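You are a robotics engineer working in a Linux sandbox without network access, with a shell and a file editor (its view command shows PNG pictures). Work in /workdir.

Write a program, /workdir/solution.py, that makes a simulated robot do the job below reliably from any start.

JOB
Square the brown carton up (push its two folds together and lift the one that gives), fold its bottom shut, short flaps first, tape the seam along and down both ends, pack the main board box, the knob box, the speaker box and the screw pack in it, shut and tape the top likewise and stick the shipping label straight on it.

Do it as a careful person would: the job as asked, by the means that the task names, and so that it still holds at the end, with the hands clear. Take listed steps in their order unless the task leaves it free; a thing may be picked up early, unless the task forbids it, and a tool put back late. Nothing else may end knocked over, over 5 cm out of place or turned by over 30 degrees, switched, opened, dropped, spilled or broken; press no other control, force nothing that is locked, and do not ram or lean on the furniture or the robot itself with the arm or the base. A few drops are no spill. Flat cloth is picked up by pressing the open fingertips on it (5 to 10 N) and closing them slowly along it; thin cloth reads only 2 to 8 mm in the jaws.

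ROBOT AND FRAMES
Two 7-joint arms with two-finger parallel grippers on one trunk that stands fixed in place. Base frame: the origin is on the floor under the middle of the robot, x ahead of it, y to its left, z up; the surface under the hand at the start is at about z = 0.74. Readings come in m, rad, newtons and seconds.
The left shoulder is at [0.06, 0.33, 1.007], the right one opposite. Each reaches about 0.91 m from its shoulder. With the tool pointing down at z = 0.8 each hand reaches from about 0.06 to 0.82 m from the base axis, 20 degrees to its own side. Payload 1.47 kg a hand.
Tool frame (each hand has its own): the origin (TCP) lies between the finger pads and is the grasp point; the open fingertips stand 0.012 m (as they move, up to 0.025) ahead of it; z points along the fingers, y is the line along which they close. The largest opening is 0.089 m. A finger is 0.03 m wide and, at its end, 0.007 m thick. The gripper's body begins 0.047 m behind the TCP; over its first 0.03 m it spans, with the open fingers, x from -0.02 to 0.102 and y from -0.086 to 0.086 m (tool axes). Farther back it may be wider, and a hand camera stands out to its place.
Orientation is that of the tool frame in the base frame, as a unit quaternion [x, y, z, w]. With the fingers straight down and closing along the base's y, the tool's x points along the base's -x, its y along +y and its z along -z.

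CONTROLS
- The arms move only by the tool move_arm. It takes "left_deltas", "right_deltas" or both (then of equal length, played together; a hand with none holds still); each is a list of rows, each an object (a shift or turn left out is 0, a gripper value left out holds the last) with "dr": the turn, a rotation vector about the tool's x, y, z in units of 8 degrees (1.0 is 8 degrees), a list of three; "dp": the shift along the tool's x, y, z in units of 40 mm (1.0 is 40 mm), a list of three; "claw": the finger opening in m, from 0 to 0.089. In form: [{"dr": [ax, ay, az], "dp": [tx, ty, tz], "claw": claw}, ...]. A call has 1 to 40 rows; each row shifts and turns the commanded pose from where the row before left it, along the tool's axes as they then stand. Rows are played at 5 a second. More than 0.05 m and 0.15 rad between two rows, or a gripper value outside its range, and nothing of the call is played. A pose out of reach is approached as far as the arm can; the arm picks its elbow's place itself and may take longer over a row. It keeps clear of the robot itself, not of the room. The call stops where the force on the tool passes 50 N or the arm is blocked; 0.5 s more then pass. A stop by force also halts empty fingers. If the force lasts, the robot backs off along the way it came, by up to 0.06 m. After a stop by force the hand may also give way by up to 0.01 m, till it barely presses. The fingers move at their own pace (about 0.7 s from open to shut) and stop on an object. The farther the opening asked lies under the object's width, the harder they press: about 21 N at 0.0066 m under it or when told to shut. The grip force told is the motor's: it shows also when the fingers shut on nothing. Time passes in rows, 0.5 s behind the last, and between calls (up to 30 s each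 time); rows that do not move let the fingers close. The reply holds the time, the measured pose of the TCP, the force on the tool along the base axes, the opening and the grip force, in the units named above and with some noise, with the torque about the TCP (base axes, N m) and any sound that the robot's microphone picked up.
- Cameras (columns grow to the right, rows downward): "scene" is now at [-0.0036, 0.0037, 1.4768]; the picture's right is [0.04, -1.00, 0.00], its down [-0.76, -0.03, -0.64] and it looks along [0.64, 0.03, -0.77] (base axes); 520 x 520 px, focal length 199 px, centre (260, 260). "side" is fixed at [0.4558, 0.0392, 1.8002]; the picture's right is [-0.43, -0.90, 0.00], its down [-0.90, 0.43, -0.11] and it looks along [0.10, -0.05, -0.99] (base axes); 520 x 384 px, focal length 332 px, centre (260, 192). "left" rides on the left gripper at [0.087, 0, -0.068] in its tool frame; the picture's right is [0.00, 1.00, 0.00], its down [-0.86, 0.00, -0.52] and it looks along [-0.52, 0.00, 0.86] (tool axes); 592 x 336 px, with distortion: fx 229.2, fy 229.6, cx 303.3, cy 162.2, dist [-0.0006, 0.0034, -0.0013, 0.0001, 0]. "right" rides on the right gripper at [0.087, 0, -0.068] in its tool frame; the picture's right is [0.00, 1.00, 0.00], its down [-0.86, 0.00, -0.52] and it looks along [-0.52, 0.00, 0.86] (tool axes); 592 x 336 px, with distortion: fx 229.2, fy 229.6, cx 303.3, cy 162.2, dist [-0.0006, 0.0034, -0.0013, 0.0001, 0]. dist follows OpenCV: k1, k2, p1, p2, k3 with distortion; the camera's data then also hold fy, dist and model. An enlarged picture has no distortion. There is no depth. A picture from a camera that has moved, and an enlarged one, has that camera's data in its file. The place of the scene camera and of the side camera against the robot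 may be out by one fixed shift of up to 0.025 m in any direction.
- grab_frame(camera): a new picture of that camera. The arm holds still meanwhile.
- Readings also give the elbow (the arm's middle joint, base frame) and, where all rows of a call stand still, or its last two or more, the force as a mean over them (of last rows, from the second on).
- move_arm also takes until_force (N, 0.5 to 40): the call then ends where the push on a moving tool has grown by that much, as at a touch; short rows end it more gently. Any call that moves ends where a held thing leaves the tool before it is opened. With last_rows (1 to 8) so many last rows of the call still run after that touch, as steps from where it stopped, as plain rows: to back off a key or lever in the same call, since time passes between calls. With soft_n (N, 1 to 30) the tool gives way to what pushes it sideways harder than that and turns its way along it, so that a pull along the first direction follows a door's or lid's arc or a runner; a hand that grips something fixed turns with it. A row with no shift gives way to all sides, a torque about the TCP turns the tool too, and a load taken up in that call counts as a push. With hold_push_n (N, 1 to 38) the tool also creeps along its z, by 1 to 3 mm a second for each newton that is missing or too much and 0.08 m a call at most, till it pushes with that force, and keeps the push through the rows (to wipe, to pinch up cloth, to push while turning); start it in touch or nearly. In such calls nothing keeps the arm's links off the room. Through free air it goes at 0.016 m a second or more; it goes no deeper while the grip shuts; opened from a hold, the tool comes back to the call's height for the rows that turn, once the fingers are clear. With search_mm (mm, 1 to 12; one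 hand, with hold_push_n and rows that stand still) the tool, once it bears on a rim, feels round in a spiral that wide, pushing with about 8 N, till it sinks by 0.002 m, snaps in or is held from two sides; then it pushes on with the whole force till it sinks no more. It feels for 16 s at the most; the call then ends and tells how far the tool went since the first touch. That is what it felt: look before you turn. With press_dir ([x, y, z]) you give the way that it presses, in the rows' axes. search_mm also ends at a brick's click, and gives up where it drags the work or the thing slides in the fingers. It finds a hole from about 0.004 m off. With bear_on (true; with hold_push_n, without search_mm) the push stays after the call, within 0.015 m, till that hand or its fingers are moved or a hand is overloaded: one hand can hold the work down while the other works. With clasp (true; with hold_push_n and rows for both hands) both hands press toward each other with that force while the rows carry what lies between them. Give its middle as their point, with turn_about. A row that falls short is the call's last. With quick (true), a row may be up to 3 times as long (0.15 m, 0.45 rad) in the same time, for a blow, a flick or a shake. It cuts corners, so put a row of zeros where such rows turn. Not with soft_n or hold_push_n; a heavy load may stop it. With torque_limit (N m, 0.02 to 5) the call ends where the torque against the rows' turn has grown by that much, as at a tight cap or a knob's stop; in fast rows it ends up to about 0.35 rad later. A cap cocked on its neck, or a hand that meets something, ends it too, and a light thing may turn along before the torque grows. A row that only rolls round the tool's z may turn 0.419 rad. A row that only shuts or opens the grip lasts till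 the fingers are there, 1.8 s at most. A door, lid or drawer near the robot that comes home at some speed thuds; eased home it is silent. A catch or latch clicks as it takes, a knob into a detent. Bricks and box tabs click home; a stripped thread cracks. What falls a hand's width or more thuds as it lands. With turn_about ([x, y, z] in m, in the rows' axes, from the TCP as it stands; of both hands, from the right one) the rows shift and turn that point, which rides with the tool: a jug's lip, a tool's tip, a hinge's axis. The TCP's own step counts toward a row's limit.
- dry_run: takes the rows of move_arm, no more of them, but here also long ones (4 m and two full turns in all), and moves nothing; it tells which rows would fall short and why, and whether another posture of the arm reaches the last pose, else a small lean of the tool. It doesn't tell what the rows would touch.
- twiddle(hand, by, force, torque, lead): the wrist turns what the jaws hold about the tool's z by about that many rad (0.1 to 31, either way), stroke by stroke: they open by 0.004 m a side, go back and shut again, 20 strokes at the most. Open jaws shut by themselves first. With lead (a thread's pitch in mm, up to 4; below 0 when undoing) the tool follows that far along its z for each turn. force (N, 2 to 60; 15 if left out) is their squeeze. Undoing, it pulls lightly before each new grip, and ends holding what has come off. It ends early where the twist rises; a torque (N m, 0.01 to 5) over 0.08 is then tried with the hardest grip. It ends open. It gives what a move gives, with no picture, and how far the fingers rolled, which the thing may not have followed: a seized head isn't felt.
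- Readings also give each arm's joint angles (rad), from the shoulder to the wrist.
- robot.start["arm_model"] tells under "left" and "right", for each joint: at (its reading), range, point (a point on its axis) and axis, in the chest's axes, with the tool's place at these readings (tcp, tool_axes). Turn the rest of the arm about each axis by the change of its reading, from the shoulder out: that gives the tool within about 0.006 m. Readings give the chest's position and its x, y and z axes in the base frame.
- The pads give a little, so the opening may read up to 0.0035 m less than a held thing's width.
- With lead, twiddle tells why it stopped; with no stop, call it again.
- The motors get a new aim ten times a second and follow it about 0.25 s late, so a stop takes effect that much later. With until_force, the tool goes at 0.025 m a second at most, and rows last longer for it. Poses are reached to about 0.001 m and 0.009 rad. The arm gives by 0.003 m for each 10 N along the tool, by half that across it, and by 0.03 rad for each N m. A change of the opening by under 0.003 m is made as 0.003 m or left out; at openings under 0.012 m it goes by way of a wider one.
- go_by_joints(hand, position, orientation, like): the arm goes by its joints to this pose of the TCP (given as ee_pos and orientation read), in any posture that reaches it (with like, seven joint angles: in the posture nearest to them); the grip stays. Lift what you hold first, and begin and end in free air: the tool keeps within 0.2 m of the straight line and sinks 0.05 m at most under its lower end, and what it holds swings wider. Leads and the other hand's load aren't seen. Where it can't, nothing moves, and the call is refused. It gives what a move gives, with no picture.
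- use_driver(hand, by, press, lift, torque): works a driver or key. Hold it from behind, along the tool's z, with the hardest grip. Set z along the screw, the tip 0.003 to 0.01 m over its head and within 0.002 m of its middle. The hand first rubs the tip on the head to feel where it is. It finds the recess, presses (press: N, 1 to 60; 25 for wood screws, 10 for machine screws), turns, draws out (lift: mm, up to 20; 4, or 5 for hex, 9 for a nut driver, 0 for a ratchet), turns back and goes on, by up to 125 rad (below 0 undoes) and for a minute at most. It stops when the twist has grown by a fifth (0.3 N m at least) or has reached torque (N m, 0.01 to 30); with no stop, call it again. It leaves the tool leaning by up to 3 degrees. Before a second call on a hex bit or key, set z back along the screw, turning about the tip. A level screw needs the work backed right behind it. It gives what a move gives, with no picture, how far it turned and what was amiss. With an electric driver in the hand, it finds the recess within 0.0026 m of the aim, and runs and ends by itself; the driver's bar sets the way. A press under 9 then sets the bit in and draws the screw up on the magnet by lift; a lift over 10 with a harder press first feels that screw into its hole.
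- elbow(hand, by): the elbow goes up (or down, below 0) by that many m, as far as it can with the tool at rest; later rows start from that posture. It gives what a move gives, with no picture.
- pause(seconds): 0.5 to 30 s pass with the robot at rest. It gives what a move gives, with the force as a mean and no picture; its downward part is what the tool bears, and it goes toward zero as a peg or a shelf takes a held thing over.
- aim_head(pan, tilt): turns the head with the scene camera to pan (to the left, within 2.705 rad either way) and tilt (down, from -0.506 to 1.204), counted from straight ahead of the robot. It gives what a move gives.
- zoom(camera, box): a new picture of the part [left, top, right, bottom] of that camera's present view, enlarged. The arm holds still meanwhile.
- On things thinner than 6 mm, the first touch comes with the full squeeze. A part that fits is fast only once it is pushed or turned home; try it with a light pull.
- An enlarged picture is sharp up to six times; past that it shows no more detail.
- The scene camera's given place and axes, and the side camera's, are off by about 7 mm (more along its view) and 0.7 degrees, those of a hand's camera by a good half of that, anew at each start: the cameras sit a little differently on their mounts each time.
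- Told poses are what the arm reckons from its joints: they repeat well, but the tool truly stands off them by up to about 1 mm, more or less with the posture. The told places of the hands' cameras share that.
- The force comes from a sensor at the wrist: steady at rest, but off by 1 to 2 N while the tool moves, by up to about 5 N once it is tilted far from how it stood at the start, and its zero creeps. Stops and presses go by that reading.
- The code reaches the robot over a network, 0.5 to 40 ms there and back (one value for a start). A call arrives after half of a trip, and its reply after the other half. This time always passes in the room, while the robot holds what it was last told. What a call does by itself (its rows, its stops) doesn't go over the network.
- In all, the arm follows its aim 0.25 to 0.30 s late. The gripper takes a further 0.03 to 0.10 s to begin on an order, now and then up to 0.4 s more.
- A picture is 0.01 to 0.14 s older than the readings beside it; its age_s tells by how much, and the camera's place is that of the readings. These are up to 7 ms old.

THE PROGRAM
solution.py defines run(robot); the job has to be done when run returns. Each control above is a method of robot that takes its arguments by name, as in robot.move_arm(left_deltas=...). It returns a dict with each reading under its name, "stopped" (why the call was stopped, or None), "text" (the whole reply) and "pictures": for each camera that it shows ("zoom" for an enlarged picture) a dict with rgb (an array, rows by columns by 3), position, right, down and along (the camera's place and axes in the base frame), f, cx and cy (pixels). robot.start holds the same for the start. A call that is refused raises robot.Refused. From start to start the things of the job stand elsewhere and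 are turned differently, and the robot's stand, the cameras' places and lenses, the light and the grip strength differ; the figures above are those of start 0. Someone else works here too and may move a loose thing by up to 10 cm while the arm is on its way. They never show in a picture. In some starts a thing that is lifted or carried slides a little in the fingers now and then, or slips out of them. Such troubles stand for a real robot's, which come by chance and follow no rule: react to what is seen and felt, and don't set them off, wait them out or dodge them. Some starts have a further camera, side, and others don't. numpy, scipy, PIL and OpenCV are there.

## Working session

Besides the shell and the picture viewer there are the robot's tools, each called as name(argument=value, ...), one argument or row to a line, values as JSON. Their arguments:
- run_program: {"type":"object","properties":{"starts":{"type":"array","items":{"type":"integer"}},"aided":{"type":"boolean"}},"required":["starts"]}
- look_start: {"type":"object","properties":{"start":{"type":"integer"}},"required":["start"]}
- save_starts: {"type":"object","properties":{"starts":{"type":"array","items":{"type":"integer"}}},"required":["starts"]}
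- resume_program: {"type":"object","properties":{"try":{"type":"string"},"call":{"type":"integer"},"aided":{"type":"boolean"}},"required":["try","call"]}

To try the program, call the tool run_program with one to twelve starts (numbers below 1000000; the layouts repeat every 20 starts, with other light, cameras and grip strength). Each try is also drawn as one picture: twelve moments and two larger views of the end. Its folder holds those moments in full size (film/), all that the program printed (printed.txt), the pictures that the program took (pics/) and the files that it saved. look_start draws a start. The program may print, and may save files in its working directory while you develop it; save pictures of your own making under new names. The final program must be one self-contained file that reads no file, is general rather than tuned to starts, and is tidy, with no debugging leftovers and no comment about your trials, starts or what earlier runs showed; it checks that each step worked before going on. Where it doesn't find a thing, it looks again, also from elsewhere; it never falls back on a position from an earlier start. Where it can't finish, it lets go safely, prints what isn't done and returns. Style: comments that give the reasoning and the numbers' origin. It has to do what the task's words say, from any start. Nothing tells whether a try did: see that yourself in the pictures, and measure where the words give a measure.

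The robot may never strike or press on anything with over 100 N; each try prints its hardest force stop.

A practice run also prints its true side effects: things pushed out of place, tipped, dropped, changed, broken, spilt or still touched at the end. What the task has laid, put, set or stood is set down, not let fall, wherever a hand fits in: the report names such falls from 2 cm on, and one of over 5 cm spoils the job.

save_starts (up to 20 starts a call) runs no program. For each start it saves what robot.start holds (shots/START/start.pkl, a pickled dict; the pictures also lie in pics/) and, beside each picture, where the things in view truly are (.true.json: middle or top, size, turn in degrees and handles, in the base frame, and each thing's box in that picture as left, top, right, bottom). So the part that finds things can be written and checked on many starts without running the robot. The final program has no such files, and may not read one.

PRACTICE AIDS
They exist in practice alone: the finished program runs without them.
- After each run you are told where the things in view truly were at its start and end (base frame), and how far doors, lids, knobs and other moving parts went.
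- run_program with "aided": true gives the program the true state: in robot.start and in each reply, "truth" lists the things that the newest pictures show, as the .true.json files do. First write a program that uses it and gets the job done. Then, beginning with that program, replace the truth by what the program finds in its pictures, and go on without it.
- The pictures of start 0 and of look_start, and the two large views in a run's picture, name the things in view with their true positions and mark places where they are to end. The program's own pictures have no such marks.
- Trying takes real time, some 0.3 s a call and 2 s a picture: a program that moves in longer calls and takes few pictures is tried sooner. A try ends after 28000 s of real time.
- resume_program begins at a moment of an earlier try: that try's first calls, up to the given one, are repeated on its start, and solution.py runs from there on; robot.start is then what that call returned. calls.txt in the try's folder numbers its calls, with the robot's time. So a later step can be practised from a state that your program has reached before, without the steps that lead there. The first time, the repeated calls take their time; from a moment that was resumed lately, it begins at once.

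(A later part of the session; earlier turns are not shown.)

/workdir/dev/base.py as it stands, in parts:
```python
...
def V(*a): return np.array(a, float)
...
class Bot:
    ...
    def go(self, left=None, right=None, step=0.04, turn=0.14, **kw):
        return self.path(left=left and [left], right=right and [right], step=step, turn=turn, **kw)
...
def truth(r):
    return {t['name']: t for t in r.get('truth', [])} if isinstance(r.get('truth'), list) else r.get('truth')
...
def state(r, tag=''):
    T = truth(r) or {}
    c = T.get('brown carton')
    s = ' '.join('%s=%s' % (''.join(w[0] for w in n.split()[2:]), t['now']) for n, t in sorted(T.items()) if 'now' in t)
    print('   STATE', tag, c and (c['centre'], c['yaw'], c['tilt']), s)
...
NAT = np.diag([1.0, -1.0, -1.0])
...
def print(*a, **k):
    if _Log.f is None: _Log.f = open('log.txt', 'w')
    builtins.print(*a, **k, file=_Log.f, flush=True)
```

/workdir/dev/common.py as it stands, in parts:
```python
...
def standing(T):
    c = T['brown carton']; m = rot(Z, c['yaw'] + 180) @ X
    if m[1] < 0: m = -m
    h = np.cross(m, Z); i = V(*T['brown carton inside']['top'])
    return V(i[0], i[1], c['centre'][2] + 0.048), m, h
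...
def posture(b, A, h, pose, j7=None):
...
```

```bash
cd /workdir/dev; cat base.py kin.py common.py e9.py
```

```text
import math, time
import numpy as np
import cv2
from scipy.spatial.transform import Rotation as Rot

def V(*a): return np.array(a, float)
def unit(v):
    v = np.asarray(v, float); return v / np.linalg.norm(v)
def rot(axis, deg): return Rot.from_rotvec(unit(axis) * math.radians(deg)).as_matrix()
X, Y, Z = np.eye(3)
DOWN = np.diag([-1.0, 1.0, -1.0])
def frame(z, x=None, y=None):
    z = unit(z)
    if x is not None:
        x = unit(x - z * (z @ x)); y = np.cross(z, x)
    else:
        y = unit(y - z * (z @ y)); x = np.cross(y, z)
    return np.column_stack([x, y, z])

class Bot:
    def __init__(self, robot):
        self.robot = robot
        self.r = robot.start
        self.cmd = {}
        self.sync()
    def pose(self, h):
        return np.array(self.r[h + '_ee_pos'], float), Rot.from_quat(self.r[h + '_orientation']).as_matrix()
    def sync(self, hands=('left', 'right')):
        for h in hands: self.cmd[h] = self.pose(h)
    def force(self, h): return np.array(self.r[h + '_contact_force'], float)
    def rows(self, h, poses, claw=None):
        p0, R0 = self.cmd[h]
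        out = []
        for p, R in poses:
            row = {'dp': (R0.T @ (p - p0) / 0.04).tolist(), 'dr': (Rot.from_matrix(R0.T @ R).as_rotvec() / math.radians(8)).tolist()}
            if claw is not None: row['claw'] = claw
            out.append(row); p0, R0 = p, R
        return out
    def line(self, a, b, n):
        (p0, R0), (p1, R1) = a, b
        rv = Rot.from_matrix(R0.T @ R1).as_rotvec()
        return [(p0 + (p1 - p0) * t, R0 @ Rot.from_rotvec(rv * t).as_matrix()) for t in np.arange(1, n + 1) / n]
    def steps(self, a, b, step, turn=0.14):
        return max(1, math.ceil(np.linalg.norm(b[0] - a[0]) / step), math.ceil(np.linalg.norm(Rot.from_matrix(a[1].T @ b[1]).as_rotvec()) / turn))
    def go(self, left=None, right=None, step=0.04, turn=0.14, **kw):
        return self.path(left=left and [left], right=right and [right], step=step, turn=turn, **kw)
    def path(self, left=None, right=None, step=0.04, turn=0.14, rest=0, **kw):
        tg = {h: t for h, t in (('left', left), ('right', right)) if t is not None}
        for h in tg:
            if np.linalg.norm(self.force(h)) < 1.2: self.sync([h])
        at = {h: self.cmd[h] for h in tg}; out = {h: [] for h in tg}
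        for k in range(len(next(iter(tg.values())))):
            to = {h: (at[h][0] if t[k][0] is None else np.array(t[k][0], float), at[h][1] if t[k][1] is None else t[k][1]) for h, t in tg.items()}
            n = max(self.steps(at[h], to[h], step, turn) for h in tg)
            for h in tg: out[h] += self.line(at[h], to[h], n)
            at = to
        for h in tg: out[h] += [at[h]] * rest
        return self.play(out, **kw)
    def play(self, paths, claw=None, **kw):
        n = len(next(iter(paths.values())))
        for i in range(0, n, 40):
            args = {h + '_deltas': self.rows(h, p[i:i + 40], claw.get(h) if isinstance(claw, dict) else claw) for h, p in paths.items()}
            before = self.r
            self.r = self.robot.move_arm(**args, **kw)
            if not self.r['stopped'] and 'out of reach' not in self.r['text']:
                import pickle
                with open('ik.pkl', 'ab') as f:
                    for h, p in paths.items(): pickle.dump((h, before[h + '_joint angles'], p[i:i + 40], self.r[h + '_joint angles']), f)
            for h, p in paths.items(): self.cmd[h] = p[i:i + 40][-1]
            extra = [l for l in self.r['text'].split('\n') if not l.startswith(('left_', 'right_', 'chest', 'head', 'clock', 'left joints', 'right joints', 'stops so far'))]
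            if extra: print('   !!', [e.replace("; the commanded pose now lies on the row's line, as far along as the tool got", '') for e in extra])
            if 'hold_push_n' in kw or 'soft_n' in kw: self.sync(paths)
            if self.r['stopped'] or any('out of reach' in e for e in extra):
                self.sync(paths); return False
        return True
    def grip(self, h, w, n=1):
        self.r = self.robot.move_arm(**{h + '_deltas': [{'claw': w}] + [{}] * n})
    def joints(self, h, p, R, like=None):
        kw = {} if like is None else {'like': [float(x) for x in like]}
        self.r = self.robot.go_by_joints(hand=h, position=[float(x) for x in p], orientation=Rot.from_matrix(R).as_quat().tolist(), **kw)
        self.cmd[h] = (np.array(p, float), R)
        if self.r['stopped']: print('   !!', self.r['stopped']); self.sync([h])
    def show(self, tag=''):
        print(tag, 't=%.1f' % self.r['clock'], *['%s %s F%s w%.4f' % (h[0], self.r[h + '_ee_pos'], self.r[h + '_contact_force'], self.r[h + '_gripper_width']) for h in ('left', 'right')])
def project(pic, P):
    d = np.asarray(P, float) - pic['position']
    z = d @ pic['along']
    return np.stack([pic['cx'] + pic['f'] * (d @ pic['right']) / z, pic['cy'] + pic.get('fy', pic['f']) * (d @ pic['down']) / z], -1)
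CAM_P = V(0.087, 0, -0.068)
CAM_R = np.column_stack([V(0, 1, 0), unit(V(-0.856, 0, -0.517)), unit(V(-0.517, 0, 0.856))])
def cam_pose(eye, target, up=Z):
    a = unit(np.asarray(target, float) - eye); d = unit(-up + a * (a @ up)); r = np.cross(d, a)
    R = np.column_stack([r, d, a]) @ CAM_R.T
    return eye - R @ CAM_P, R
def zoom_at(robot, cam, pic, P, half):
    u, v = project(pic, P); H, W = pic['rgb'].shape[:2]
    hw, hh = half, half * H / W
    u = min(max(u, hw), W - hw); v = min(max(v, hh), H - hh)
    return robot.zoom(camera=cam, box=[float(u - hw), float(v - hh), float(u + hw), float(v + hh)])
def truth(r):
    return {t['name']: t for t in r.get('truth', [])} if isinstance(r.get('truth'), list) else r.get('truth')
np.set_printoptions(precision=4, suppress=True, linewidth=200)
def state(r, tag=''):
    T = truth(r) or {}
    c = T.get('brown carton')
    s = ' '.join('%s=%s' % (''.join(w[0] for w in n.split()[2:]), t['now']) for n, t in sorted(T.items()) if 'now' in t)
    print('   STATE', tag, c and (c['centre'], c['yaw'], c['tilt']), s)
def snap(robot, P, half=60, cam='scene'):
    pic = snap.pics.get(cam) or robot.start['pictures'].get(cam)
    if pic is None or 'rgb' not in pic: pic = robot.grab_frame(camera=cam)['pictures'][cam]
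    snap.pics[cam] = pic
    return zoom_at(robot, cam, pic, P, half)
snap.pics = {}
NAT = np.diag([1.0, -1.0, -1.0])
def short(r): return [k + ': ' + str(v) for k, v in r.items() if 'reach' in k or 'sound' in k or 'hear' in k]

import builtins
class _Log:
    f = None
def print(*a, **k):
    if _Log.f is None: _Log.f = open('log.txt', 'w')
    builtins.print(*a, **k, file=_Log.f, flush=True)
class Arm:
    """Joint-space model from robot.start['arm_model']."""
    def __init__(self, model, chest):
        self.at = np.array(model['at']); self.lo, self.hi = np.array(model['range']).T
        self.point = np.array(model['point']) + chest
        self.axis = np.array([unit(a) for a in model['axis']])
        self.tcp = np.array(model['tcp']) + chest
        self.tool = Rot.from_matrix(np.array(model['tool_axes']).T).as_matrix()
        self.cross = [np.cross(np.eye(3), a) for a in self.axis]
    def fk(self, q):
        R, t = np.eye(3), np.zeros(3); pts, axs = np.empty((7, 3)), np.empty((7, 3))
        for i, d in enumerate(q - self.at):
            pts[i] = R @ self.point[i] + t; axs[i] = R @ self.axis[i]
            K = self.cross[i]
            R = R @ (np.eye(3) + math.sin(d) * K + (1 - math.cos(d)) * K @ K)
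            t = pts[i] - R @ self.point[i]
        return R @ self.tcp + t, R @ self.tool, pts, axs
    def ik(self, p, R, q, iters=60, pull=0.15):
        q = np.array(q, float)
        for k in range(iters):
            p1, R1, pts, axs = self.fk(q)
            e = np.r_[p - p1, 0.3 * Rot.from_matrix(R @ R1.T).as_rotvec()]
            J = np.vstack([np.cross(axs, p1 - pts).T, 0.3 * axs.T])
            Ji = J.T @ np.linalg.inv(J @ J.T + 1e-4 * np.eye(6))
            # spare freedom: elbow high, joints off their ends
            g = np.zeros(7); g[:3] = np.cross(axs[:3], pts[3] - pts[:3])[:, 2] * 4
            g += 3 * (np.maximum(0, self.lo + 0.4 - q) - np.maximum(0, q - self.hi + 0.4))
            dq = Ji @ e + (pull if k < iters - 8 else 0) * (np.eye(7) - Ji @ J) @ g
            q = np.clip(q + dq * min(1, 0.4 / (np.abs(dq).max() + 1e-9)), self.lo, self.hi)
        p1, R1 = self.fk(q)[:2]
        return q, np.linalg.norm(p - p1) + 0.3 * np.linalg.norm(Rot.from_matrix(R @ R1.T).as_rotvec())
TABLE = 0.74
def tipped(point, R, local):
    return (point - R @ V(*local), R)
def cs(deg): return math.cos(math.radians(deg)), math.sin(math.radians(deg))
def leaning(out, deg, x=None, y=None):
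    c, s = cs(deg)
    return frame(-Z * c - out * s, x=x, y=y)
def jt(b): print('   J', b.r['left_joint angles'], b.r['right_joint angles'])
def begin(robot):
    b = Bot(robot); b.show(); jt(b)
    r = robot.grab_frame(camera='scene'); snap.pics['scene'] = r['pictures']['scene']; state(r)
    return b, truth(r)
def standing(T):
    c = T['brown carton']; m = rot(Z, c['yaw'] + 180) @ X
    if m[1] < 0: m = -m
    h = np.cross(m, Z); i = V(*T['brown carton inside']['top'])
    return V(i[0], i[1], c['centre'][2] + 0.048), m, h
def arms(robot):
    import pickle
    s = robot.start if 'arm_model' in robot.start else pickle.load(open('/workdir/shots/0/start.pkl', 'rb'))
    return {h: Arm(s['arm_model'][h], V(0, 0, 1.007)) for h in ('left', 'right')}
def posture(b, A, h, pose, j7=None):
    best = None
    for s7 in ((-2, 0, 2) if j7 is None else (j7,)):
        for s5 in (-1, 0, 1):
            q, e = A[h].ik(*pose, V(0, 0, 0, 1.5, s5, 1.5, s7))
            cost = e * 100 + abs(q[4]) + 0.2 * abs(q[6]) + (q[5] < 0) * 2
            if best is None or cost < best[0]: best = cost, q, e
    print('   posture', h, best[1], best[2])
    b.joints(h, *pose, like=best[1]); jt(b)
TIPS = np.array([(a * 0.015, e * 0.007, 0.0243) for a in (-1, 1) for e in (-1, 1)])
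def flap_pose(hinge, out, th, R, r=0.068, gap=0.002):
    ct, st = cs(th)
    d = Z * ct - out * st; n = out * ct + Z * st
    mid = hinge + d * r + n * gap
    return (mid - R @ V(0, 0, 0.0243) - n * ((TIPS - V(0, 0, 0.0243)) @ R.T @ n).min(), R)
def up(pose, dz): return pose[0] + Z * dz, pose[1]
def work(T):
    c, m, h = standing(T)
    if m[0] > 0: m, h = -m, -h
    return c, m, h
def run(robot):
    b, T = begin(robot); A = arms(robot)
    c, m, h = standing(T); print(c, m, h)
    b.go(left=(b.cmd['left'][0] + m * 0.04 + Z * 0.03, None), right=(c - m * 0.2 - h * 0.02, leaning(-m, 5, x=-m)))
    b.go(left=(b.cmd['left'][0] + m * 0.03 + Z * 0.12, None), right=(b.cmd['right'][0] + Z * 0.14 - h * 0.04, None)); state(b.r)
    posture(b, A, 'left', (V(0.35, 0.2, 1.08), NAT))
    def pinch(c, m):
        h = np.cross(m, Z)
        return (c - h * 0.091 + Z * 0.08, frame(-Z, x=-m))
    b.go(right=up(pinch(c, m), 0.06)); jt(b); state(b.r)
    b.go(right=pinch(c, m), claw=0.04, step=0.015); b.grip('right', 0.0, 2); b.show('pinched'); state(b.r)
    c1 = V(0.5, -0.16, c[2])
    b.path(right=[up(pinch(c + (c1 - c) * t, rot(Z, 62 * t) @ m), 0.002) for t in np.linspace(0, 1, 8)], step=0.01, turn=0.07, rest=2); b.show('turned'); state(b.r)
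    b.grip('right', 0.04, 2); b.go(right=up(b.cmd['right'], 0.07), claw=0.04)
    r = snap(robot, c, 70); state(r); c, m, h = work(truth(r)); print(c, m, h)
    def near(th): return flap_pose(c + m * 0.115, m, th, leaning(m, 35, x=-m), r=0.064)
    def far(th): return flap_pose(c - m * 0.115, -m, th, leaning(-m, np.interp(th, (0, 70), (-10, 10)), x=-m), r=0.064)
    def shorts(a, z):
        ths = np.linspace(a, z, 10)[1:]
        b.path(left=[near(t) for t in ths], right=[far(t) for t in ths], step=0.01, rest=2); b.show('short %d' % z); state(b.r)
    b.go(left=up(near(-20), 0.07), right=up(far(-20), 0.07), claw=0.0); jt(b)
    b.go(left=near(-20), right=far(-20))
    shorts(-20, 45); shorts(45, 90); snap(robot, c, 70); shorts(90, 125); jt(b); snap(robot, c, 70); robot.pause(seconds=8); shorts(125, 60)
    RH = leaning(-h, 15, x=h); RL = leaning(m, 25, x=h)
    def long_l(th): return flap_pose(c + h * 0.091 + m * 0.08, h, th, RL, r=np.interp(th, (0, 40), (0.078, 0.068)))
    def long_r(th): return flap_pose(c - h * 0.091 - m * 0.01, -h, th, leaning(-h, 25, x=h), r=0.07)
    hold = tipped(c + Z * 0.001, RH, (-0.015, 0, 0.014))
    b.go(left=up(b.cmd['left'], 0.09), right=up(b.cmd['right'], 0.09))
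    b.go(left=up(long_l(-15), 0.06), right=up(hold, 0.11)); jt(b)
    b.go(left=long_l(-15), right=up(hold, 0.04), claw=dict(left=0.0, right=0.085))
    b.go(right=up(hold, -0.002), step=0.008, rest=2); b.show('hold'); state(snap(robot, c, 70))
    for a, z in ((-15, 10), (10, 30), (30, 45), (45, 60)):
        b.path(left=[long_l(t) for t in np.linspace(a, z, 4)[1:]], step=0.006, rest=2); b.show('long %d' % z); state(b.r)
    snap(robot, c, 70)
    b.go(right=(hold[0] + Z * 0.13 - h * 0.02, None), step=0.02); state(b.r)
    b.path(left=[long_l(t) for t in np.linspace(60, 88, 4)[1:]], step=0.006, rest=2); b.show('long 88'); state(b.r)
    b.go(left=up(b.cmd['left'], -0.015), step=0.002, until_force=10); b.show('pin'); state(snap(robot, c, 70))
    b.go(right=up(long_r(-15), 0.06), claw=0.0); b.go(right=long_r(-15))
    for a, z in ((-15, 30), (30, 60), (60, 88)):
        b.path(right=[long_r(t) for t in np.linspace(a, z, 5)[1:]], step=0.008, rest=2); b.show('long r %d' % z); state(b.r)
    b.go(right=up(b.cmd['right'], -0.015), step=0.002, until_force=8); b.show('pin'); state(snap(robot, c, 70))
    p = b.cmd['left'][0]
    b.path(left=[(p + Z * 0.006, None), (p + Z * 0.006 - h * 0.023, None)], step=0.005, rest=2); b.show('slid'); state(b.r)
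    b.go(left=up(b.cmd['left'], -0.015), step=0.002, until_force=12); b.show('pin'); state(b.r)
    b.go(right=up(b.cmd['right'], 0.12)); b.show('right off'); state(snap(robot, c, 70)); jt(b)
    g = V(0.581, -0.57, 0.769); Rg = rot(Z, -13)
    Rh = Rg @ NAT; p = g + Rg @ V(-0.04, -0.017, 0.009)
    b.go(right=(p + Z * 0.2, Rh), claw=0.04)
    b.go(right=(p + Z * 0.05, Rh)); b.go(right=(p, Rh), step=0.01, rest=2); b.show('at gun')
    b.grip('right', 0.0, 3); b.show('gripped')
    robot.grab_frame(camera='right')
    b.go(right=(p + Z * 0.1, Rh), step=0.015, rest=3); b.show('lifted'); print(b.r['right_torque'], b.r['right_gripper_force'])
    r = robot.grab_frame(camera='right'); print(truth(r).get('blue tape gun'))
```

```bash
cd /workdir/dev; cat e3.py e4.py e5.py e6.py t4.py t5.py last.sh mk.sh mont.py pio.py; cat ../layouts.txt | head -60
```

```text
TABLE = 0.74
def tipped(point, R, local):
    return (point - R @ V(*local), R)
def run(robot):
    b = Bot(robot)
    T = truth(robot.start); c = T['brown carton']
    o = V(c['centre'][0], c['centre'][1], 0.74); ex = rot(Z, c['yaw'] + 90) @ X; ey = np.cross(Z, ex)
    b.go(left=(V(0.42, 0.25, 1.05), rot(Z, 90) @ DOWN), right=(V(0.42, -0.25, 1.05), rot(Z, -90) @ DOWN))
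    b.go(left=(V(0.42, 0.25, 1.05), NAT), right=(V(0.42, -0.35, 1.05), NAT), claw=0.0)
    def lean(side, deg):
        return frame(-Z * math.cos(math.radians(deg)) - side * ey * math.sin(math.radians(deg)), x=ex)
    cl, cr = (0, 0.007, 0.0243), (0, -0.007, 0.0243)   # the fingertips' edge on the carton's side
    RL, RR = lean(1, 5), lean(-1, 15)
    pl = o + ey * 0.125; pr = o - ey * 0.305
    b.go(left=tipped(pl + Z * 0.1, RL, cl), right=tipped(pr + Z * 0.1, RR, cr))
    b.go(left=tipped(pl + Z * 0.01, RL, cl), right=tipped(pr + Z * 0.012, RR, cr))
    b.go(left=tipped(pl - Z * 0.01, RL, cl), step=0.003, until_force=4); b.show('L touch')
    b.go(right=tipped(pr - Z * 0.01, RR, cr), step=0.003, until_force=4); b.show('R touch')
    zl = (b.cmd['left'][0] + RL @ V(*cl))[2] - TABLE; zr = (b.cmd['right'][0] + RR @ V(*cr))[2] - TABLE
    print(zl, zr)
    mid = o - ey * 0.08 + Z * 0.08
    pl = o + ey * 0.116 + Z * (zl + 0.001)
    b.go(left=tipped(pl, RL, cl), right=tipped(o - ey * 0.298 + Z * (zr + 0.001), RR, cr), step=0.005); b.show('in')
    snap(robot, mid, 80)
    b.go(right=tipped(o - ey * 0.288 + Z * (zr + 0.001), RR, cr), step=0.002, rest=2); b.show('in')
    H = o - ey * 0.115 + Z * 0.002
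    for th in (4, 7, 10, 15, 20, 30, 40, 50, 60, 70, 80, 90):
        a = math.radians(th)
        d = -ey * math.cos(a) + Z * math.sin(a)
        p = H + d * (0.174 - min(0.014, th * 0.0005))
        shift = -ey * 0.06 * (1 - math.cos(a))
        b.go(left=tipped(pl + shift + Z * th * 0.0001, lean(1, 5 + th * 0.4), cl), right=tipped(p + shift, lean(-1, 15 + th * 0.4), cr), step=0.006, rest=2); b.show('th %d' % th)
        r = snap(robot, mid, 80) if th in (10, 30, 60, 90) else b.r
        state(r)
    b.go(right=(b.cmd['right'][0] - ey * 0.03, None), step=0.005, rest=3); b.show(); state(b.r)
    b.go(right=(b.cmd['right'][0] - ey * 0.06, None), step=0.005, rest=3); b.show(); state(snap(robot, mid, 80))
    state(robot.pause(seconds=10))
TABLE = 0.74
def tipped(point, R, local):
    return (point - R @ V(*local), R)
def run(robot):
    b = Bot(robot); b.show()
    r = robot.grab_frame(camera='scene'); snap.pics['scene'] = r['pictures']['scene']
    T = truth(r); c = T['brown carton']; state(r)
    o = V(c['centre'][0], c['centre'][1], 0.74); ex = rot(Z, c['yaw'] + 90) @ X; ey = np.cross(Z, ex)
    def lean(side, deg):
        return frame(-Z * math.cos(math.radians(deg)) - side * ey * math.sin(math.radians(deg)), x=ex)
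    cl, cr = (0, 0.007, 0.0243), (0, -0.007, 0.0243)
    mid = o + Z * 0.08
    sh = -ey * 0.05
    b.go(left=(b.cmd['left'][0] + sh, None), right=(b.cmd['right'][0] + sh, None), step=0.01)
    o = o + sh
    b.go(left=tipped(o + ey * 0.117 + Z * 0.014, lean(1, 52), cl), step=0.005); b.show()
    H = o - ey * 0.115 + Z * 0.002
    def at(th):
        a = math.radians(th)
        d = -ey * math.cos(a) + Z * math.sin(a)
        return tipped(H + d * 0.16, lean(-1, 50), cr)
    now = 90
    for top in (90, 105, 120):
        b.path(right=[at(t) for t in np.linspace(now, top, 10)], step=0.008, rest=2); b.show('top %d' % top); state(snap(robot, mid, 80))
        for t in (top - 15, top - 30, top - 45, 40, 25):
            b.path(right=[at(t)], step=0.008, rest=2); b.show('back %d' % t); state(b.r)
        state(robot.pause(seconds=5))
        now = 25
    b.path(right=[at(t) for t in np.linspace(now, 120, 10)], step=0.008, rest=2); b.show('top %d' % top); state(robot.pause(seconds=20))
    b.path(right=[at(t) for t in np.linspace(120, 25, 10)], step=0.008, rest=2);  state(snap(robot, mid, 80))
TABLE = 0.74
def tipped(point, R, local):
    return (point - R @ V(*local), R)
def cs(deg): return math.cos(math.radians(deg)), math.sin(math.radians(deg))
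def run(robot):
    b = Bot(robot); b.show()
    r = robot.grab_frame(camera='scene'); snap.pics['scene'] = r['pictures']['scene']
    T = truth(r); c = T['brown carton']; state(r)
    o = V(c['centre'][0], c['centre'][1], 0.74); ex = rot(Z, c['yaw'] + 90) @ X; m = np.cross(Z, ex)
    c0 = o + Z * 0.093 + m * 0.008
    b.go(left=(b.cmd['left'][0] + m * 0.03 + Z * 0.03, None), right=(b.cmd['right'][0] + Z * 0.1, None))
    b.go(left=(b.cmd['left'][0] + Z * 0.1, None))
    def hand(side, c, m, th, out, beta=50):
        cb, sb = cs(beta)
        R = rot(m, th) @ frame(-Z * cb - side * m * sb, x=side * m)
        return tipped(c + side * m * (0.115 + out), R, (-0.015, 0, 0.021))
    th0 = -50
    def both(c, m, th, out): return dict(left=hand(1, c, m, th, out), right=hand(-1, c, m, th, out))
    b.go(**both(c0 + Z * 0.1, m, th0, 0.04), claw=0.06)
    b.go(**both(c0, m, th0, 0.02)); snap(robot, c0, 80)
    for out in (0.006, 0.003, 0.001, -0.001, -0.003):
        b.go(**both(c0, m, th0, out), step=0.003, rest=2); b.show('out %g' % out); state(b.r)
        if b.force('left') @ m > 6: break
    c1 = V(0.45, -0.17, TABLE + 0.138); dy = 35
    b.go(**both(c0 + Z * 0.03, m, th0, out), step=0.01, rest=2); b.show('lifted'); state(b.r)
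    W = []
    for t in np.linspace(0, 1, 13):
        a = 90 * t; ca, sa = cs(a)
        c = c0 + (c1 - c0) * t; c[2] = TABLE + 0.025 + 0.093 * ca + 0.138 * sa
        W.append(both(c, rot(Z, dy * t) @ m, th0 + a, out))
    for part in (W[:7], W[7:]):
        b.path(left=[w['left'] for w in part], right=[w['right'] for w in part], step=0.01, turn=0.07, rest=2); b.show('turn'); state(snap(robot, c0, 80))
    m = rot(Z, dy) @ m
    for dz in (0.01, 0.004, 0.001, -0.001):
        b.go(**both(c1 + Z * dz, m, th0 + 90, out), step=0.004, rest=2); b.show('dz %g' % dz); state(b.r)
    b.go(**both(c1, m, th0 + 90, 0.03), step=0.004, rest=2); b.show('free'); r = snap(robot, c0, 80); state(r)
    print(r['text'])
    print(r['truth'])
def run(robot):
    b, T = begin(robot)
    c, m, h = standing(T); print(c, m, h)
    def push(out, half, th, r=0.068, lean=None, gap=0.002):
        ct, st = cs(th)
        d = Z * ct - out * st; n = out * ct + Z * st
        lean = 40 - min(th, 90) * 0.25 if lean is None else lean
        R = leaning(out, lean, x=out)
        # the fingertips' edge nearest the flap
        e = min([V(-0.015, 0, 0.0243), V(0.015, 0, 0.0243)], key=lambda e: (R @ e) @ n)
        mid = c + out * half + d * r + n * gap
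        return (mid - R @ V(0, 0, 0.0243) - n * ((R @ (e - V(0, 0, 0.0243))) @ n), R)
    def sweep(a, z, **k):
        ths = np.linspace(a, z, 8)[1:]
        b.path(left=[push(m, 0.115, t) for t in ths], right=[push(-m, 0.115, t) for t in ths], step=0.01, rest=2)
    b.go(left=(b.cmd['left'][0] + m * 0.03 + Z * 0.05, None), right=(b.cmd['right'][0] - m * 0.03 + Z * 0.05, None), claw=0.0)
    b.go(left=push(m, 0.115, -20), right=push(-m, 0.115, -20)); jt(b)
    sweep(-20, 45); b.show('45'); state(b.r)
    sweep(45, 90); b.show('90'); state(snap(robot, c, 70))
    sweep(90, 0); b.show('0'); state(b.r)
    sweep(0, 120); b.show('120'); state(snap(robot, c, 70))
    sweep(120, 20); b.show('20'); state(b.r); state(robot.pause(seconds=10))
    sweep(20, 120); b.show('120'); state(robot.pause(seconds=10))
    sweep(120, 20); b.show('20'); state(b.r); state(robot.pause(seconds=10))
    sweep(20, 135); b.show('135'); state(robot.pause(seconds=20)); snap(robot, c, 70)
    sweep(135, 20); b.show('20'); state(b.r); state(robot.pause(seconds=10)); snap(robot, c, 70)
    jt(b)
exec(open('/workdir/dev/base.py').read()); del print
exec(open('/workdir/dev/kin.py').read()); exec(open('/workdir/dev/common.py').read())
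import pickle
s=pickle.load(open('/workdir/shots/0/start.pkl','rb'))
A={h: Arm(s['arm_model'][h], V(0, 0, 1.007)) for h in ('left', 'right')}
def gunpose(roller,m,al,gam):
    h=np.cross(m,Z); ca,sa=cs(al)
    G=np.column_stack([-Z*ca-m*sa,-m*ca+Z*sa,-h])
    return roller+G@V(-0.1865,0.031,0), G@rot(Y,-gam)@NAT
for gam in (0,-20):
 for c,psi in (((.5,-.15),190),((.55,-.17),185),((.477,-.06),195),((.5,-.2),185)):
  for rim in (.927,.836):
    m=rot(Z,psi)@X; C=V(*c,rim); q=V(0,0,0,1.5,0,1.5,0)
    print(gam,c,psi,rim)
    for a,z,al in ((-.13,-.05,0),(-.13,.012,0),(0,.012,15),(.13,.012,45),(.13,-.065,45)):
        p,R=gunpose(C+m*a+Z*z,m,al,gam)
        q,e=A['right'].ik(p,R,q,iters=120)
        pts=A['right'].fk(q)[2]
        print('   ',q.round(2),round(e,4),'elbow',pts[3].round(2),'wrist',pts[5].round(2))
exec(open('/workdir/dev/base.py').read()); del print
exec(open('/workdir/dev/kin.py').read())
import pickle,glob
s=pickle.load(open('/workdir/shots/0/start.pkl','rb'))
A={h: Arm(s['arm_model'][h], V(0, 0, 1.007)) for h in ('left', 'right')}
D=[]
for f in sorted(glob.glob('/workdir/runs/*/ik.pkl')):
    with open(f,'rb') as fh:
        while True:
            try: D.append(pickle.load(fh))
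            except EOFError: break
print(len(D))
def track(a,q,path,W=np.ones(7)):
    q=np.array(q,float)
    p0,R0=a.fk(q)[:2]
    for p,R in path:
        for k in range(4):
            p1,R1,pts,axs=a.fk(q)
            e=np.r_[p-p1,Rot.from_matrix(R@R1.T).as_rotvec()]
            J=np.vstack([np.cross(axs,p1-pts).T,axs.T])
            q=q+W*(J.T@np.linalg.solve(J@(W[:,None]*J.T)+1e-5*np.eye(6),e))*(0.5 if k==0 else 1)
    return q
for h,q0,path,q1 in D:
    q0=np.array(q0); q1=np.array(q1)
    if np.abs(q1-q0).max()<0.25: continue
    q=track(A[h],q0,path)
    print(h[0],len(path),q0.round(2),(q1-q0).round(2),'err',(q1-q).round(2), 'elbow z %.2f %.2f %.2f'%tuple(A[h].fk(x)[2][3][2] for x in (q0,q1,q)))
#!/bin/bash
# montage of zoom pictures of the last run: cols scale pattern count
cd /workdir; d=$(ls -d runs/* | tail -1); echo $d
python3 dev/mont.py ${1:-3} ${2:-1} $(ls $d/pics/*.png | grep -v "/000_" | grep "${3:-zoom}" | tail -${4:-12})
cut -c1-260 $d/log.txt | tail -${5:-80}
#!/bin/bash
cd /workdir/dev; cat "$@" > /workdir/solution.py
import sys, glob
from PIL import Image, ImageDraw
# usage: mont.py cols scale files...
cols=int(sys.argv[1]); sc=float(sys.argv[2]); fs=sys.argv[3:]
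ims=[Image.open(f).convert('RGB') for f in fs]
ims=[im.resize((int(im.width*sc),int(im.height*sc)),Image.LANCZOS) for im in ims]
w=max(i.width for i in ims); h=max(i.height for i in ims)
M=Image.new('RGB',(w*cols,h*((len(ims)+cols-1)//cols)))
for i,(im,f) in enumerate(zip(ims,fs)):
    ImageDraw.Draw(im).text((3,3),'/'.join(f.split('/')[-3:]).replace('/pics','').replace('.png',''),fill=(255,255,0))
    M.paste(im,((i%cols)*w,(i//cols)*h))
M.save('/tmp/m.png')
exec(open('/workdir/dev/base.py').read()); del print
import json, pickle, glob
from PIL import Image
def loadpic(f):
    f=f.replace('.png',''); p=json.load(open(f+'.json'))
    for k in ('position','right','down','along','dist'):
        if k in p: p[k]=np.array(p[k])
    p['rgb']=np.array(Image.open(f+'.png').convert('RGB')); return p
def plan(pic,o,ex,ey,u0,u1,v0,v1,res):
    us=np.arange(u0,u1,res); vs=np.arange(v1,v0,-res)
    P=o+us[None,:,None]*ex+vs[:,None,None]*ey
    uv=project(pic,P).astype(np.float32)
    return cv2.remap(pic['rgb'],uv[...,0]-0.5,uv[...,1]-0.5,cv2.INTER_CUBIC)
def grid(im,u0,v1,res,step=0.02):
    im=im.copy()
    for k in range(-50,50):
        c=int(round((k*step-u0)/res)); r=int(round((v1-k*step)/res))
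        if 0<=c<im.shape[1]:
            im[:,c]=im[:,c]*0.6+V(255,255,0)*0.4; cv2.putText(im,'%d'%round(k*step*1000),(c+2,12),0,0.4,(255,255,255))
        if 0<=r<im.shape[0]:
            im[r]=im[r]*0.6+V(255,255,0)*0.4; cv2.putText(im,'%d'%round(k*step*1000),(2,r-2),0,0.4,(255,255,255))
    return im
def save(im,f='/tmp/m.png'): Image.fromarray(im).save(f)
== 0 ['scene', 'right', 'left', 'side'] [0.4218, 0.1913, 1.0442] [0.4316, -0.1675, 1.0628] [0.0, 0.0, 1.007]
   brown carton [0.543, -0.144, 0.742] [0.23, 0.096, 0.004] -80.0  [0.74, 0.743]
   main board box [0.538, 0.083, 0.753] [0.052, 0.105, 0.026] -99.0  [0.74, 0.766]
   brown carton inside [0.501, -0.151, 0.833] [0.218, 0.168] -80.0  
   knob box [0.495, 0.215, 0.754] [0.042, 0.078, 0.028] 154.0  [0.74, 0.768]
   speaker box [0.635, 0.261, 0.755] [0.046, 0.046, 0.03] -141.0  [0.74, 0.77]
   screw pack [0.806, -0.064, 0.756] [0.046, 0.046, 0.033] -28.0  [0.74, 0.773]
   shipping label [0.742, 0.205, 0.815] [0.092, 0.114, 0.0] -94.0  [0.814, 0.816]
   brown carton left bottom flap [0.45, -0.134, 0.749] None None 0.0 
   brown carton front bottom flap [0.45, -0.16, 0.742] None None 0.0 
   brown carton left wall [0.539, -0.119, 0.749] None None 2.0 
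   brown carton back bottom flap [0.48, -0.337, 0.752] None None 0.0 
   brown carton back wall [0.573, -0.322, 0.752] None None 178.0 
   label feeder [0.768, 0.203, 0.777] [0.12, 0.118, 0.075] -94.0  [0.74, 0.815]
== 1 ['scene', 'right', 'left', 'side'] [0.4358, 0.1569, 1.0075] [0.4278, -0.178, 1.0429] [0.0001, -0.0, 1.007]
   brown carton [0.566, -0.121, 0.742] [0.23, 0.096, 0.004] -90.0  [0.74, 0.743]
   main board box [0.506, 0.11, 0.753] [0.052, 0.105, 0.026] 9.0  [0.74, 0.766]
   brown carton inside [0.524, -0.121, 0.833] [0.218, 0.168] -90.0  
   knob box [0.499, 0.247, 0.754] [0.042, 0.078, 0.028] 131.0  [0.74, 0.768]
   speaker box [0.591, 0.06, 0.755] [0.046, 0.046, 0.03] -120.0  [0.74, 0.77]
   screw pack [0.595, 0.273, 0.756] [0.046, 0.046, 0.033] -153.0  [0.74, 0.773]
   shipping label [0.725, 0.14, 0.815] [0.092, 0.114, 0.0] -62.0  [0.814, 0.816]
   brown carton left bottom flap [0.476, -0.096, 0.749] None None 0.0 
   brown carton front bottom flap [0.472, -0.121, 0.742] None None 0.0 
   brown carton back bottom flap [0.473, -0.301, 0.752] None None 0.0 
   brown carton left wall [0.566, -0.096, 0.749] None None 2.0 
   brown carton back wall [0.567, -0.301, 0.752] None None 178.0 
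   label feeder [0.748, 0.152, 0.777] [0.12, 0.118, 0.075] -62.0  [0.74, 0.815]
== 2 ['scene', 'right', 'left', 'side'] [0.4208, 0.1926, 1.031] [0.4083, -0.2173, 1.0449] [0.0, -0.0001, 1.007]
   brown carton [0.475, -0.155, 0.742] [0.23, 0.096, 0.004] -81.0  [0.74, 0.743]
   main board box [0.473, 0.063, 0.753] [0.052, 0.105, 0.026] 20.0  [0.74, 0.766]
   brown carton inside [0.433, -0.161, 0.833] [0.218, 0.168] -81.0  
   knob box [0.55, 0.209, 0.754] [0.042, 0.078, 0.028] -59.0  [0.74, 0.768]
   speaker box [0.704, 0.267, 0.755] [0.046, 0.046, 0.03] -123.0  [0.74, 0.77]
   screw pack [0.609, 0.072, 0.756] [0.046, 0.046, 0.033] 85.0  [0.74, 0.773]
   shipping label [0.685, 0.14, 0.815] [0.092, 0.114, 0.0] -90.0  [0.814, 0.816]
   brown carton left bottom flap [0.382, -0.143, 0.749] None None 0.0 
   brown carton front bottom flap [0.382, -0.169, 0.742] None None 0.0 
   brown carton left wall [0.471, -0.13, 0.749] None None 2.0 
   brown carton back bottom flap [0.409, -0.346, 0.752] None None 0.0 
   brown carton back wall [0.502, -0.332, 0.752] None None 178.0 
   label feeder [0.711, 0.14, 0.777] [0.12, 0.118, 0.075] -90.0  [0.74, 0.815]
== 3 ['scene', 'right', 'left', 'side'] [0.5481, 0.3222, 0.9892] [0.4377, -0.1506, 1.0267] [-0.0001, -0.0, 1.0069]
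   brown carton [0.512, -0.069, 0.742] [0.23, 0.096, 0.004] -86.0  [0.74, 0.743]
   main board box [0.407, 0.149, 0.753] [0.052, 0.105, 0.026] -165.0  [0.74, 0.766]
   brown carton inside [0.47, -0.072, 0.833] [0.218, 0.168] -86.0  
   knob box [0.34, 0.277, 0.754] [0.042, 0.078, 0.028] 74.0  [0.74, 0.768]
   speaker box [0.468, 0.273, 0.755] [0.046, 0.046, 0.03] 73.0  [0.74, 0.77]
   screw pack [0.397, 0.357, 0.756] [0.046, 0.046, 0.033] 126.0  [0.74, 0.773]
   shipping label [0.615, 0.185, 0.815] [0.092, 0.114, 0.0] -113.0  [0.814, 0.816]
   label feeder [0.639, 0.174, 0.777] [0.12, 0.118, 0.075] -113.0  [0.74, 0.815]
   brown carton back bottom flap [0.432, -0.256, 0.752] None None 0.0 
   brown carton front bottom flap [0.418, -0.076, 0.742] None None 0.0 
   brown carton left bottom flap [0.42, -0.051, 0.749] None None 0.0 
   brown carton back wall [0.526, -0.248, 0.752] None None 178.0 
   brown carton left wall [0.51, -0.044, 0.749] None None 2.0 
== 4 ['scene', 'right', 'left', 'side'] [0.4169, 0.2012, 1.0484] [0.4246, -0.1843, 1.0138] [-0.0, 0.0001, 1.007]
   brown carton [0.615, -0.1, 0.742] [0.23, 0.096, 0.004] -90.0  [0.74, 0.743]
   main board box [0.482, 0.114, 0.753] [0.052, 0.105, 0.026] 134.0  [0.74, 0.766]
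   brown carton inside [0.573, -0.1, 0.833] [0.218, 0.168] -90.0  
```

View /workdir/start0/pics/000_scene.png

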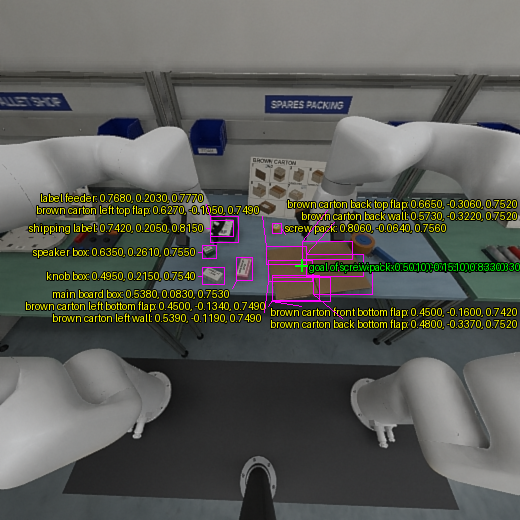

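```bash
cd /workdir/dev; python3 - <<'E'
s=open('e9.py').read()
s=s.replace("""    posture(b, A, 'left', (V(0.35, 0.2, 1.08), NAT))
""","""    b.go(left=(V(0.3, 0.42, 1.15), None)); state(b.r)
    posture(b, A, 'left', (V(0.35, 0.42, 1.15), NAT))
    b.go(left=(V(0.35, 0.25, 1.1), NAT))
    r = robot.grab_frame(camera='scene'); state(r); c, m, h = standing(truth(r)); print(c, m, h)
    if abs(c[0] - 0.448) > 0.01: return
""")
open('e9.py','w').write(s)
E
./mk.sh base.py kin.py common.py e9.py
```

```text
(no output)
```

resume_program(
  try="010_start10",
  call=75,
  aided=true,
)

```text
start 10: the program ran to its end; ended at 274 s after 55 calls; force stops 0; side effects: sk gun is still touched; picture: runs/017_start10/film.png
truly, at the start (base frame, m): brown carton middle [0.445, -0.116, 0.742], turned -88.0 degrees; main board box middle [0.423, 0.09, 0.753], turned 17.0 degrees; brown carton inside top [0.403, -0.117, 0.833], turned -88.0 degrees; knob box middle [0.45, 0.229, 0.754], turned 26.0 degrees; speaker box middle [0.584, 0.296, 0.755], turned 97.0 degrees; screw pack middle [0.566, 0.136, 0.756], turned -119.0 degrees; shipping label middle [0.676, 0.129, 0.815], turned -84.0 degrees; brown carton left wall middle [0.444, -0.091, 0.749], turned to 2.0 degrees (shut 90.0, open 0.0); brown carton left bottom flap middle [0.354, -0.094, 0.749], turned to 0.0 degrees (shut 90.0, open 0.0); brown carton front bottom flap middle [0.351, -0.119, 0.742], turned to 0.0 degrees (shut 90.0, open 0.0); brown carton left top flap middle [0.534, -0.087, 0.749], turned to 0.0 degrees (shut 90.0, open 0.0); brown carton front top flap middle [0.539, -0.112, 0.742], turned to 0.0 degrees (shut 90.0, open 0.0); brown carton back wall middle [0.452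, -0.295, 0.752], turned to 178.0 degrees (shut 90.0, open 0.0); brown carton back bottom flap middle [0.358, -0.299, 0.752], turned to 0.0 degrees (shut 90.0, open 0.0); brown carton back top flap middle [0.546, -0.292, 0.752], turned to 0.0 degrees (shut 90.0, open 0.0); label feeder middle [0.702, 0.131, 0.777], turned -84.0 degrees
truly, at the end (base frame, m): brown carton middle [0.548, -0.379, 0.742], turned -1.0 degrees; main board box middle [0.424, 0.083, 0.753], turned 17.0 degrees; brown carton inside top [0.548, -0.421, 0.833], turned -1.0 degrees; knob box middle [0.45, 0.229, 0.754], turned 26.0 degrees; speaker box middle [0.584, 0.296, 0.755], turned 97.0 degrees; screw pack middle [0.566, 0.136, 0.756], turned -119.0 degrees; shipping label middle [0.676, 0.129, 0.815], turned -84.0 degrees; blue tape gun middle [0.583, -0.571, 0.869], turned -13.0 degrees; brown carton left bottom flap middle [0.474, -0.468, 0.824], turned to 0.1 degrees (shut 90.0, open 0.0); brown carton back bottom flap middle [0.634, -0.473, 0.903], turned to 0.6 degrees (shut 90.0, open 0.0); brown carton left top flap middle [0.476, -0.288, 0.824], turned to 0.0 degrees (shut 90.0, open 0.0); brown carton front bottom flap middle [0.548, -0.473, 0.742], turned to 0.8 degrees (shut 90.0, open 0.0); brown carton right bottom flap middle [0.707, -0.47, 0.822], turned to 0.6 degrees (shut 90.0, open 0.0); brown carton left wall middle [0.475, -0.378, 0.824], turned to 61.4 degrees (shut 90.0, open 0.0); brown carton back wall middle [0.634, -0.379, 0.904], turned to 118.6 degrees (shut 90.0, open 0.0); brown carton back top flap middle [0.635, -0.286, 0.904], turned to -1.0 degrees (shut 90.0, open 0.0)
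truly, parts that move: brown carton left wall turns from 90 (shut) to 0 (open) degrees: 2 at the start, 2 to 88.7 on the way, 61.4 at the end; brown carton left bottom flap turns from 90 (shut) to 0 (open) degrees: 0 at the start, 0 to 0.1 on the way, 0.1 at the end; brown carton front bottom flap turns from 90 (shut) to 0 (open) degrees: 0 at the start, -1.1 to 2.7 on the way, 0.8 at the end; brown carton left top flap turns from 90 (shut) to 0 (open) degrees: 0 at the start, 0 to 0 on the way, 0 at the end; brown carton front top flap turns from 90 (shut) to 0 (open) degrees: 0 at the start, 0 to 3.3 on the way, 3.1 at the end; brown carton back wall turns from 90 (shut) to 0 (open) degrees: 178 at the start, 91.3 to 178 on the way, 118.6 at the end; brown carton back bottom flap turns from 90 (shut) to 0 (open) degrees: 0 at the start, -1 to 1.4 on the way, 0.6 at the end; brown carton back top flap turns from 90 (shut) to 0 (open) degrees: 0 at the start, -1.1 to 0.7 on the way, -1 at the end
```

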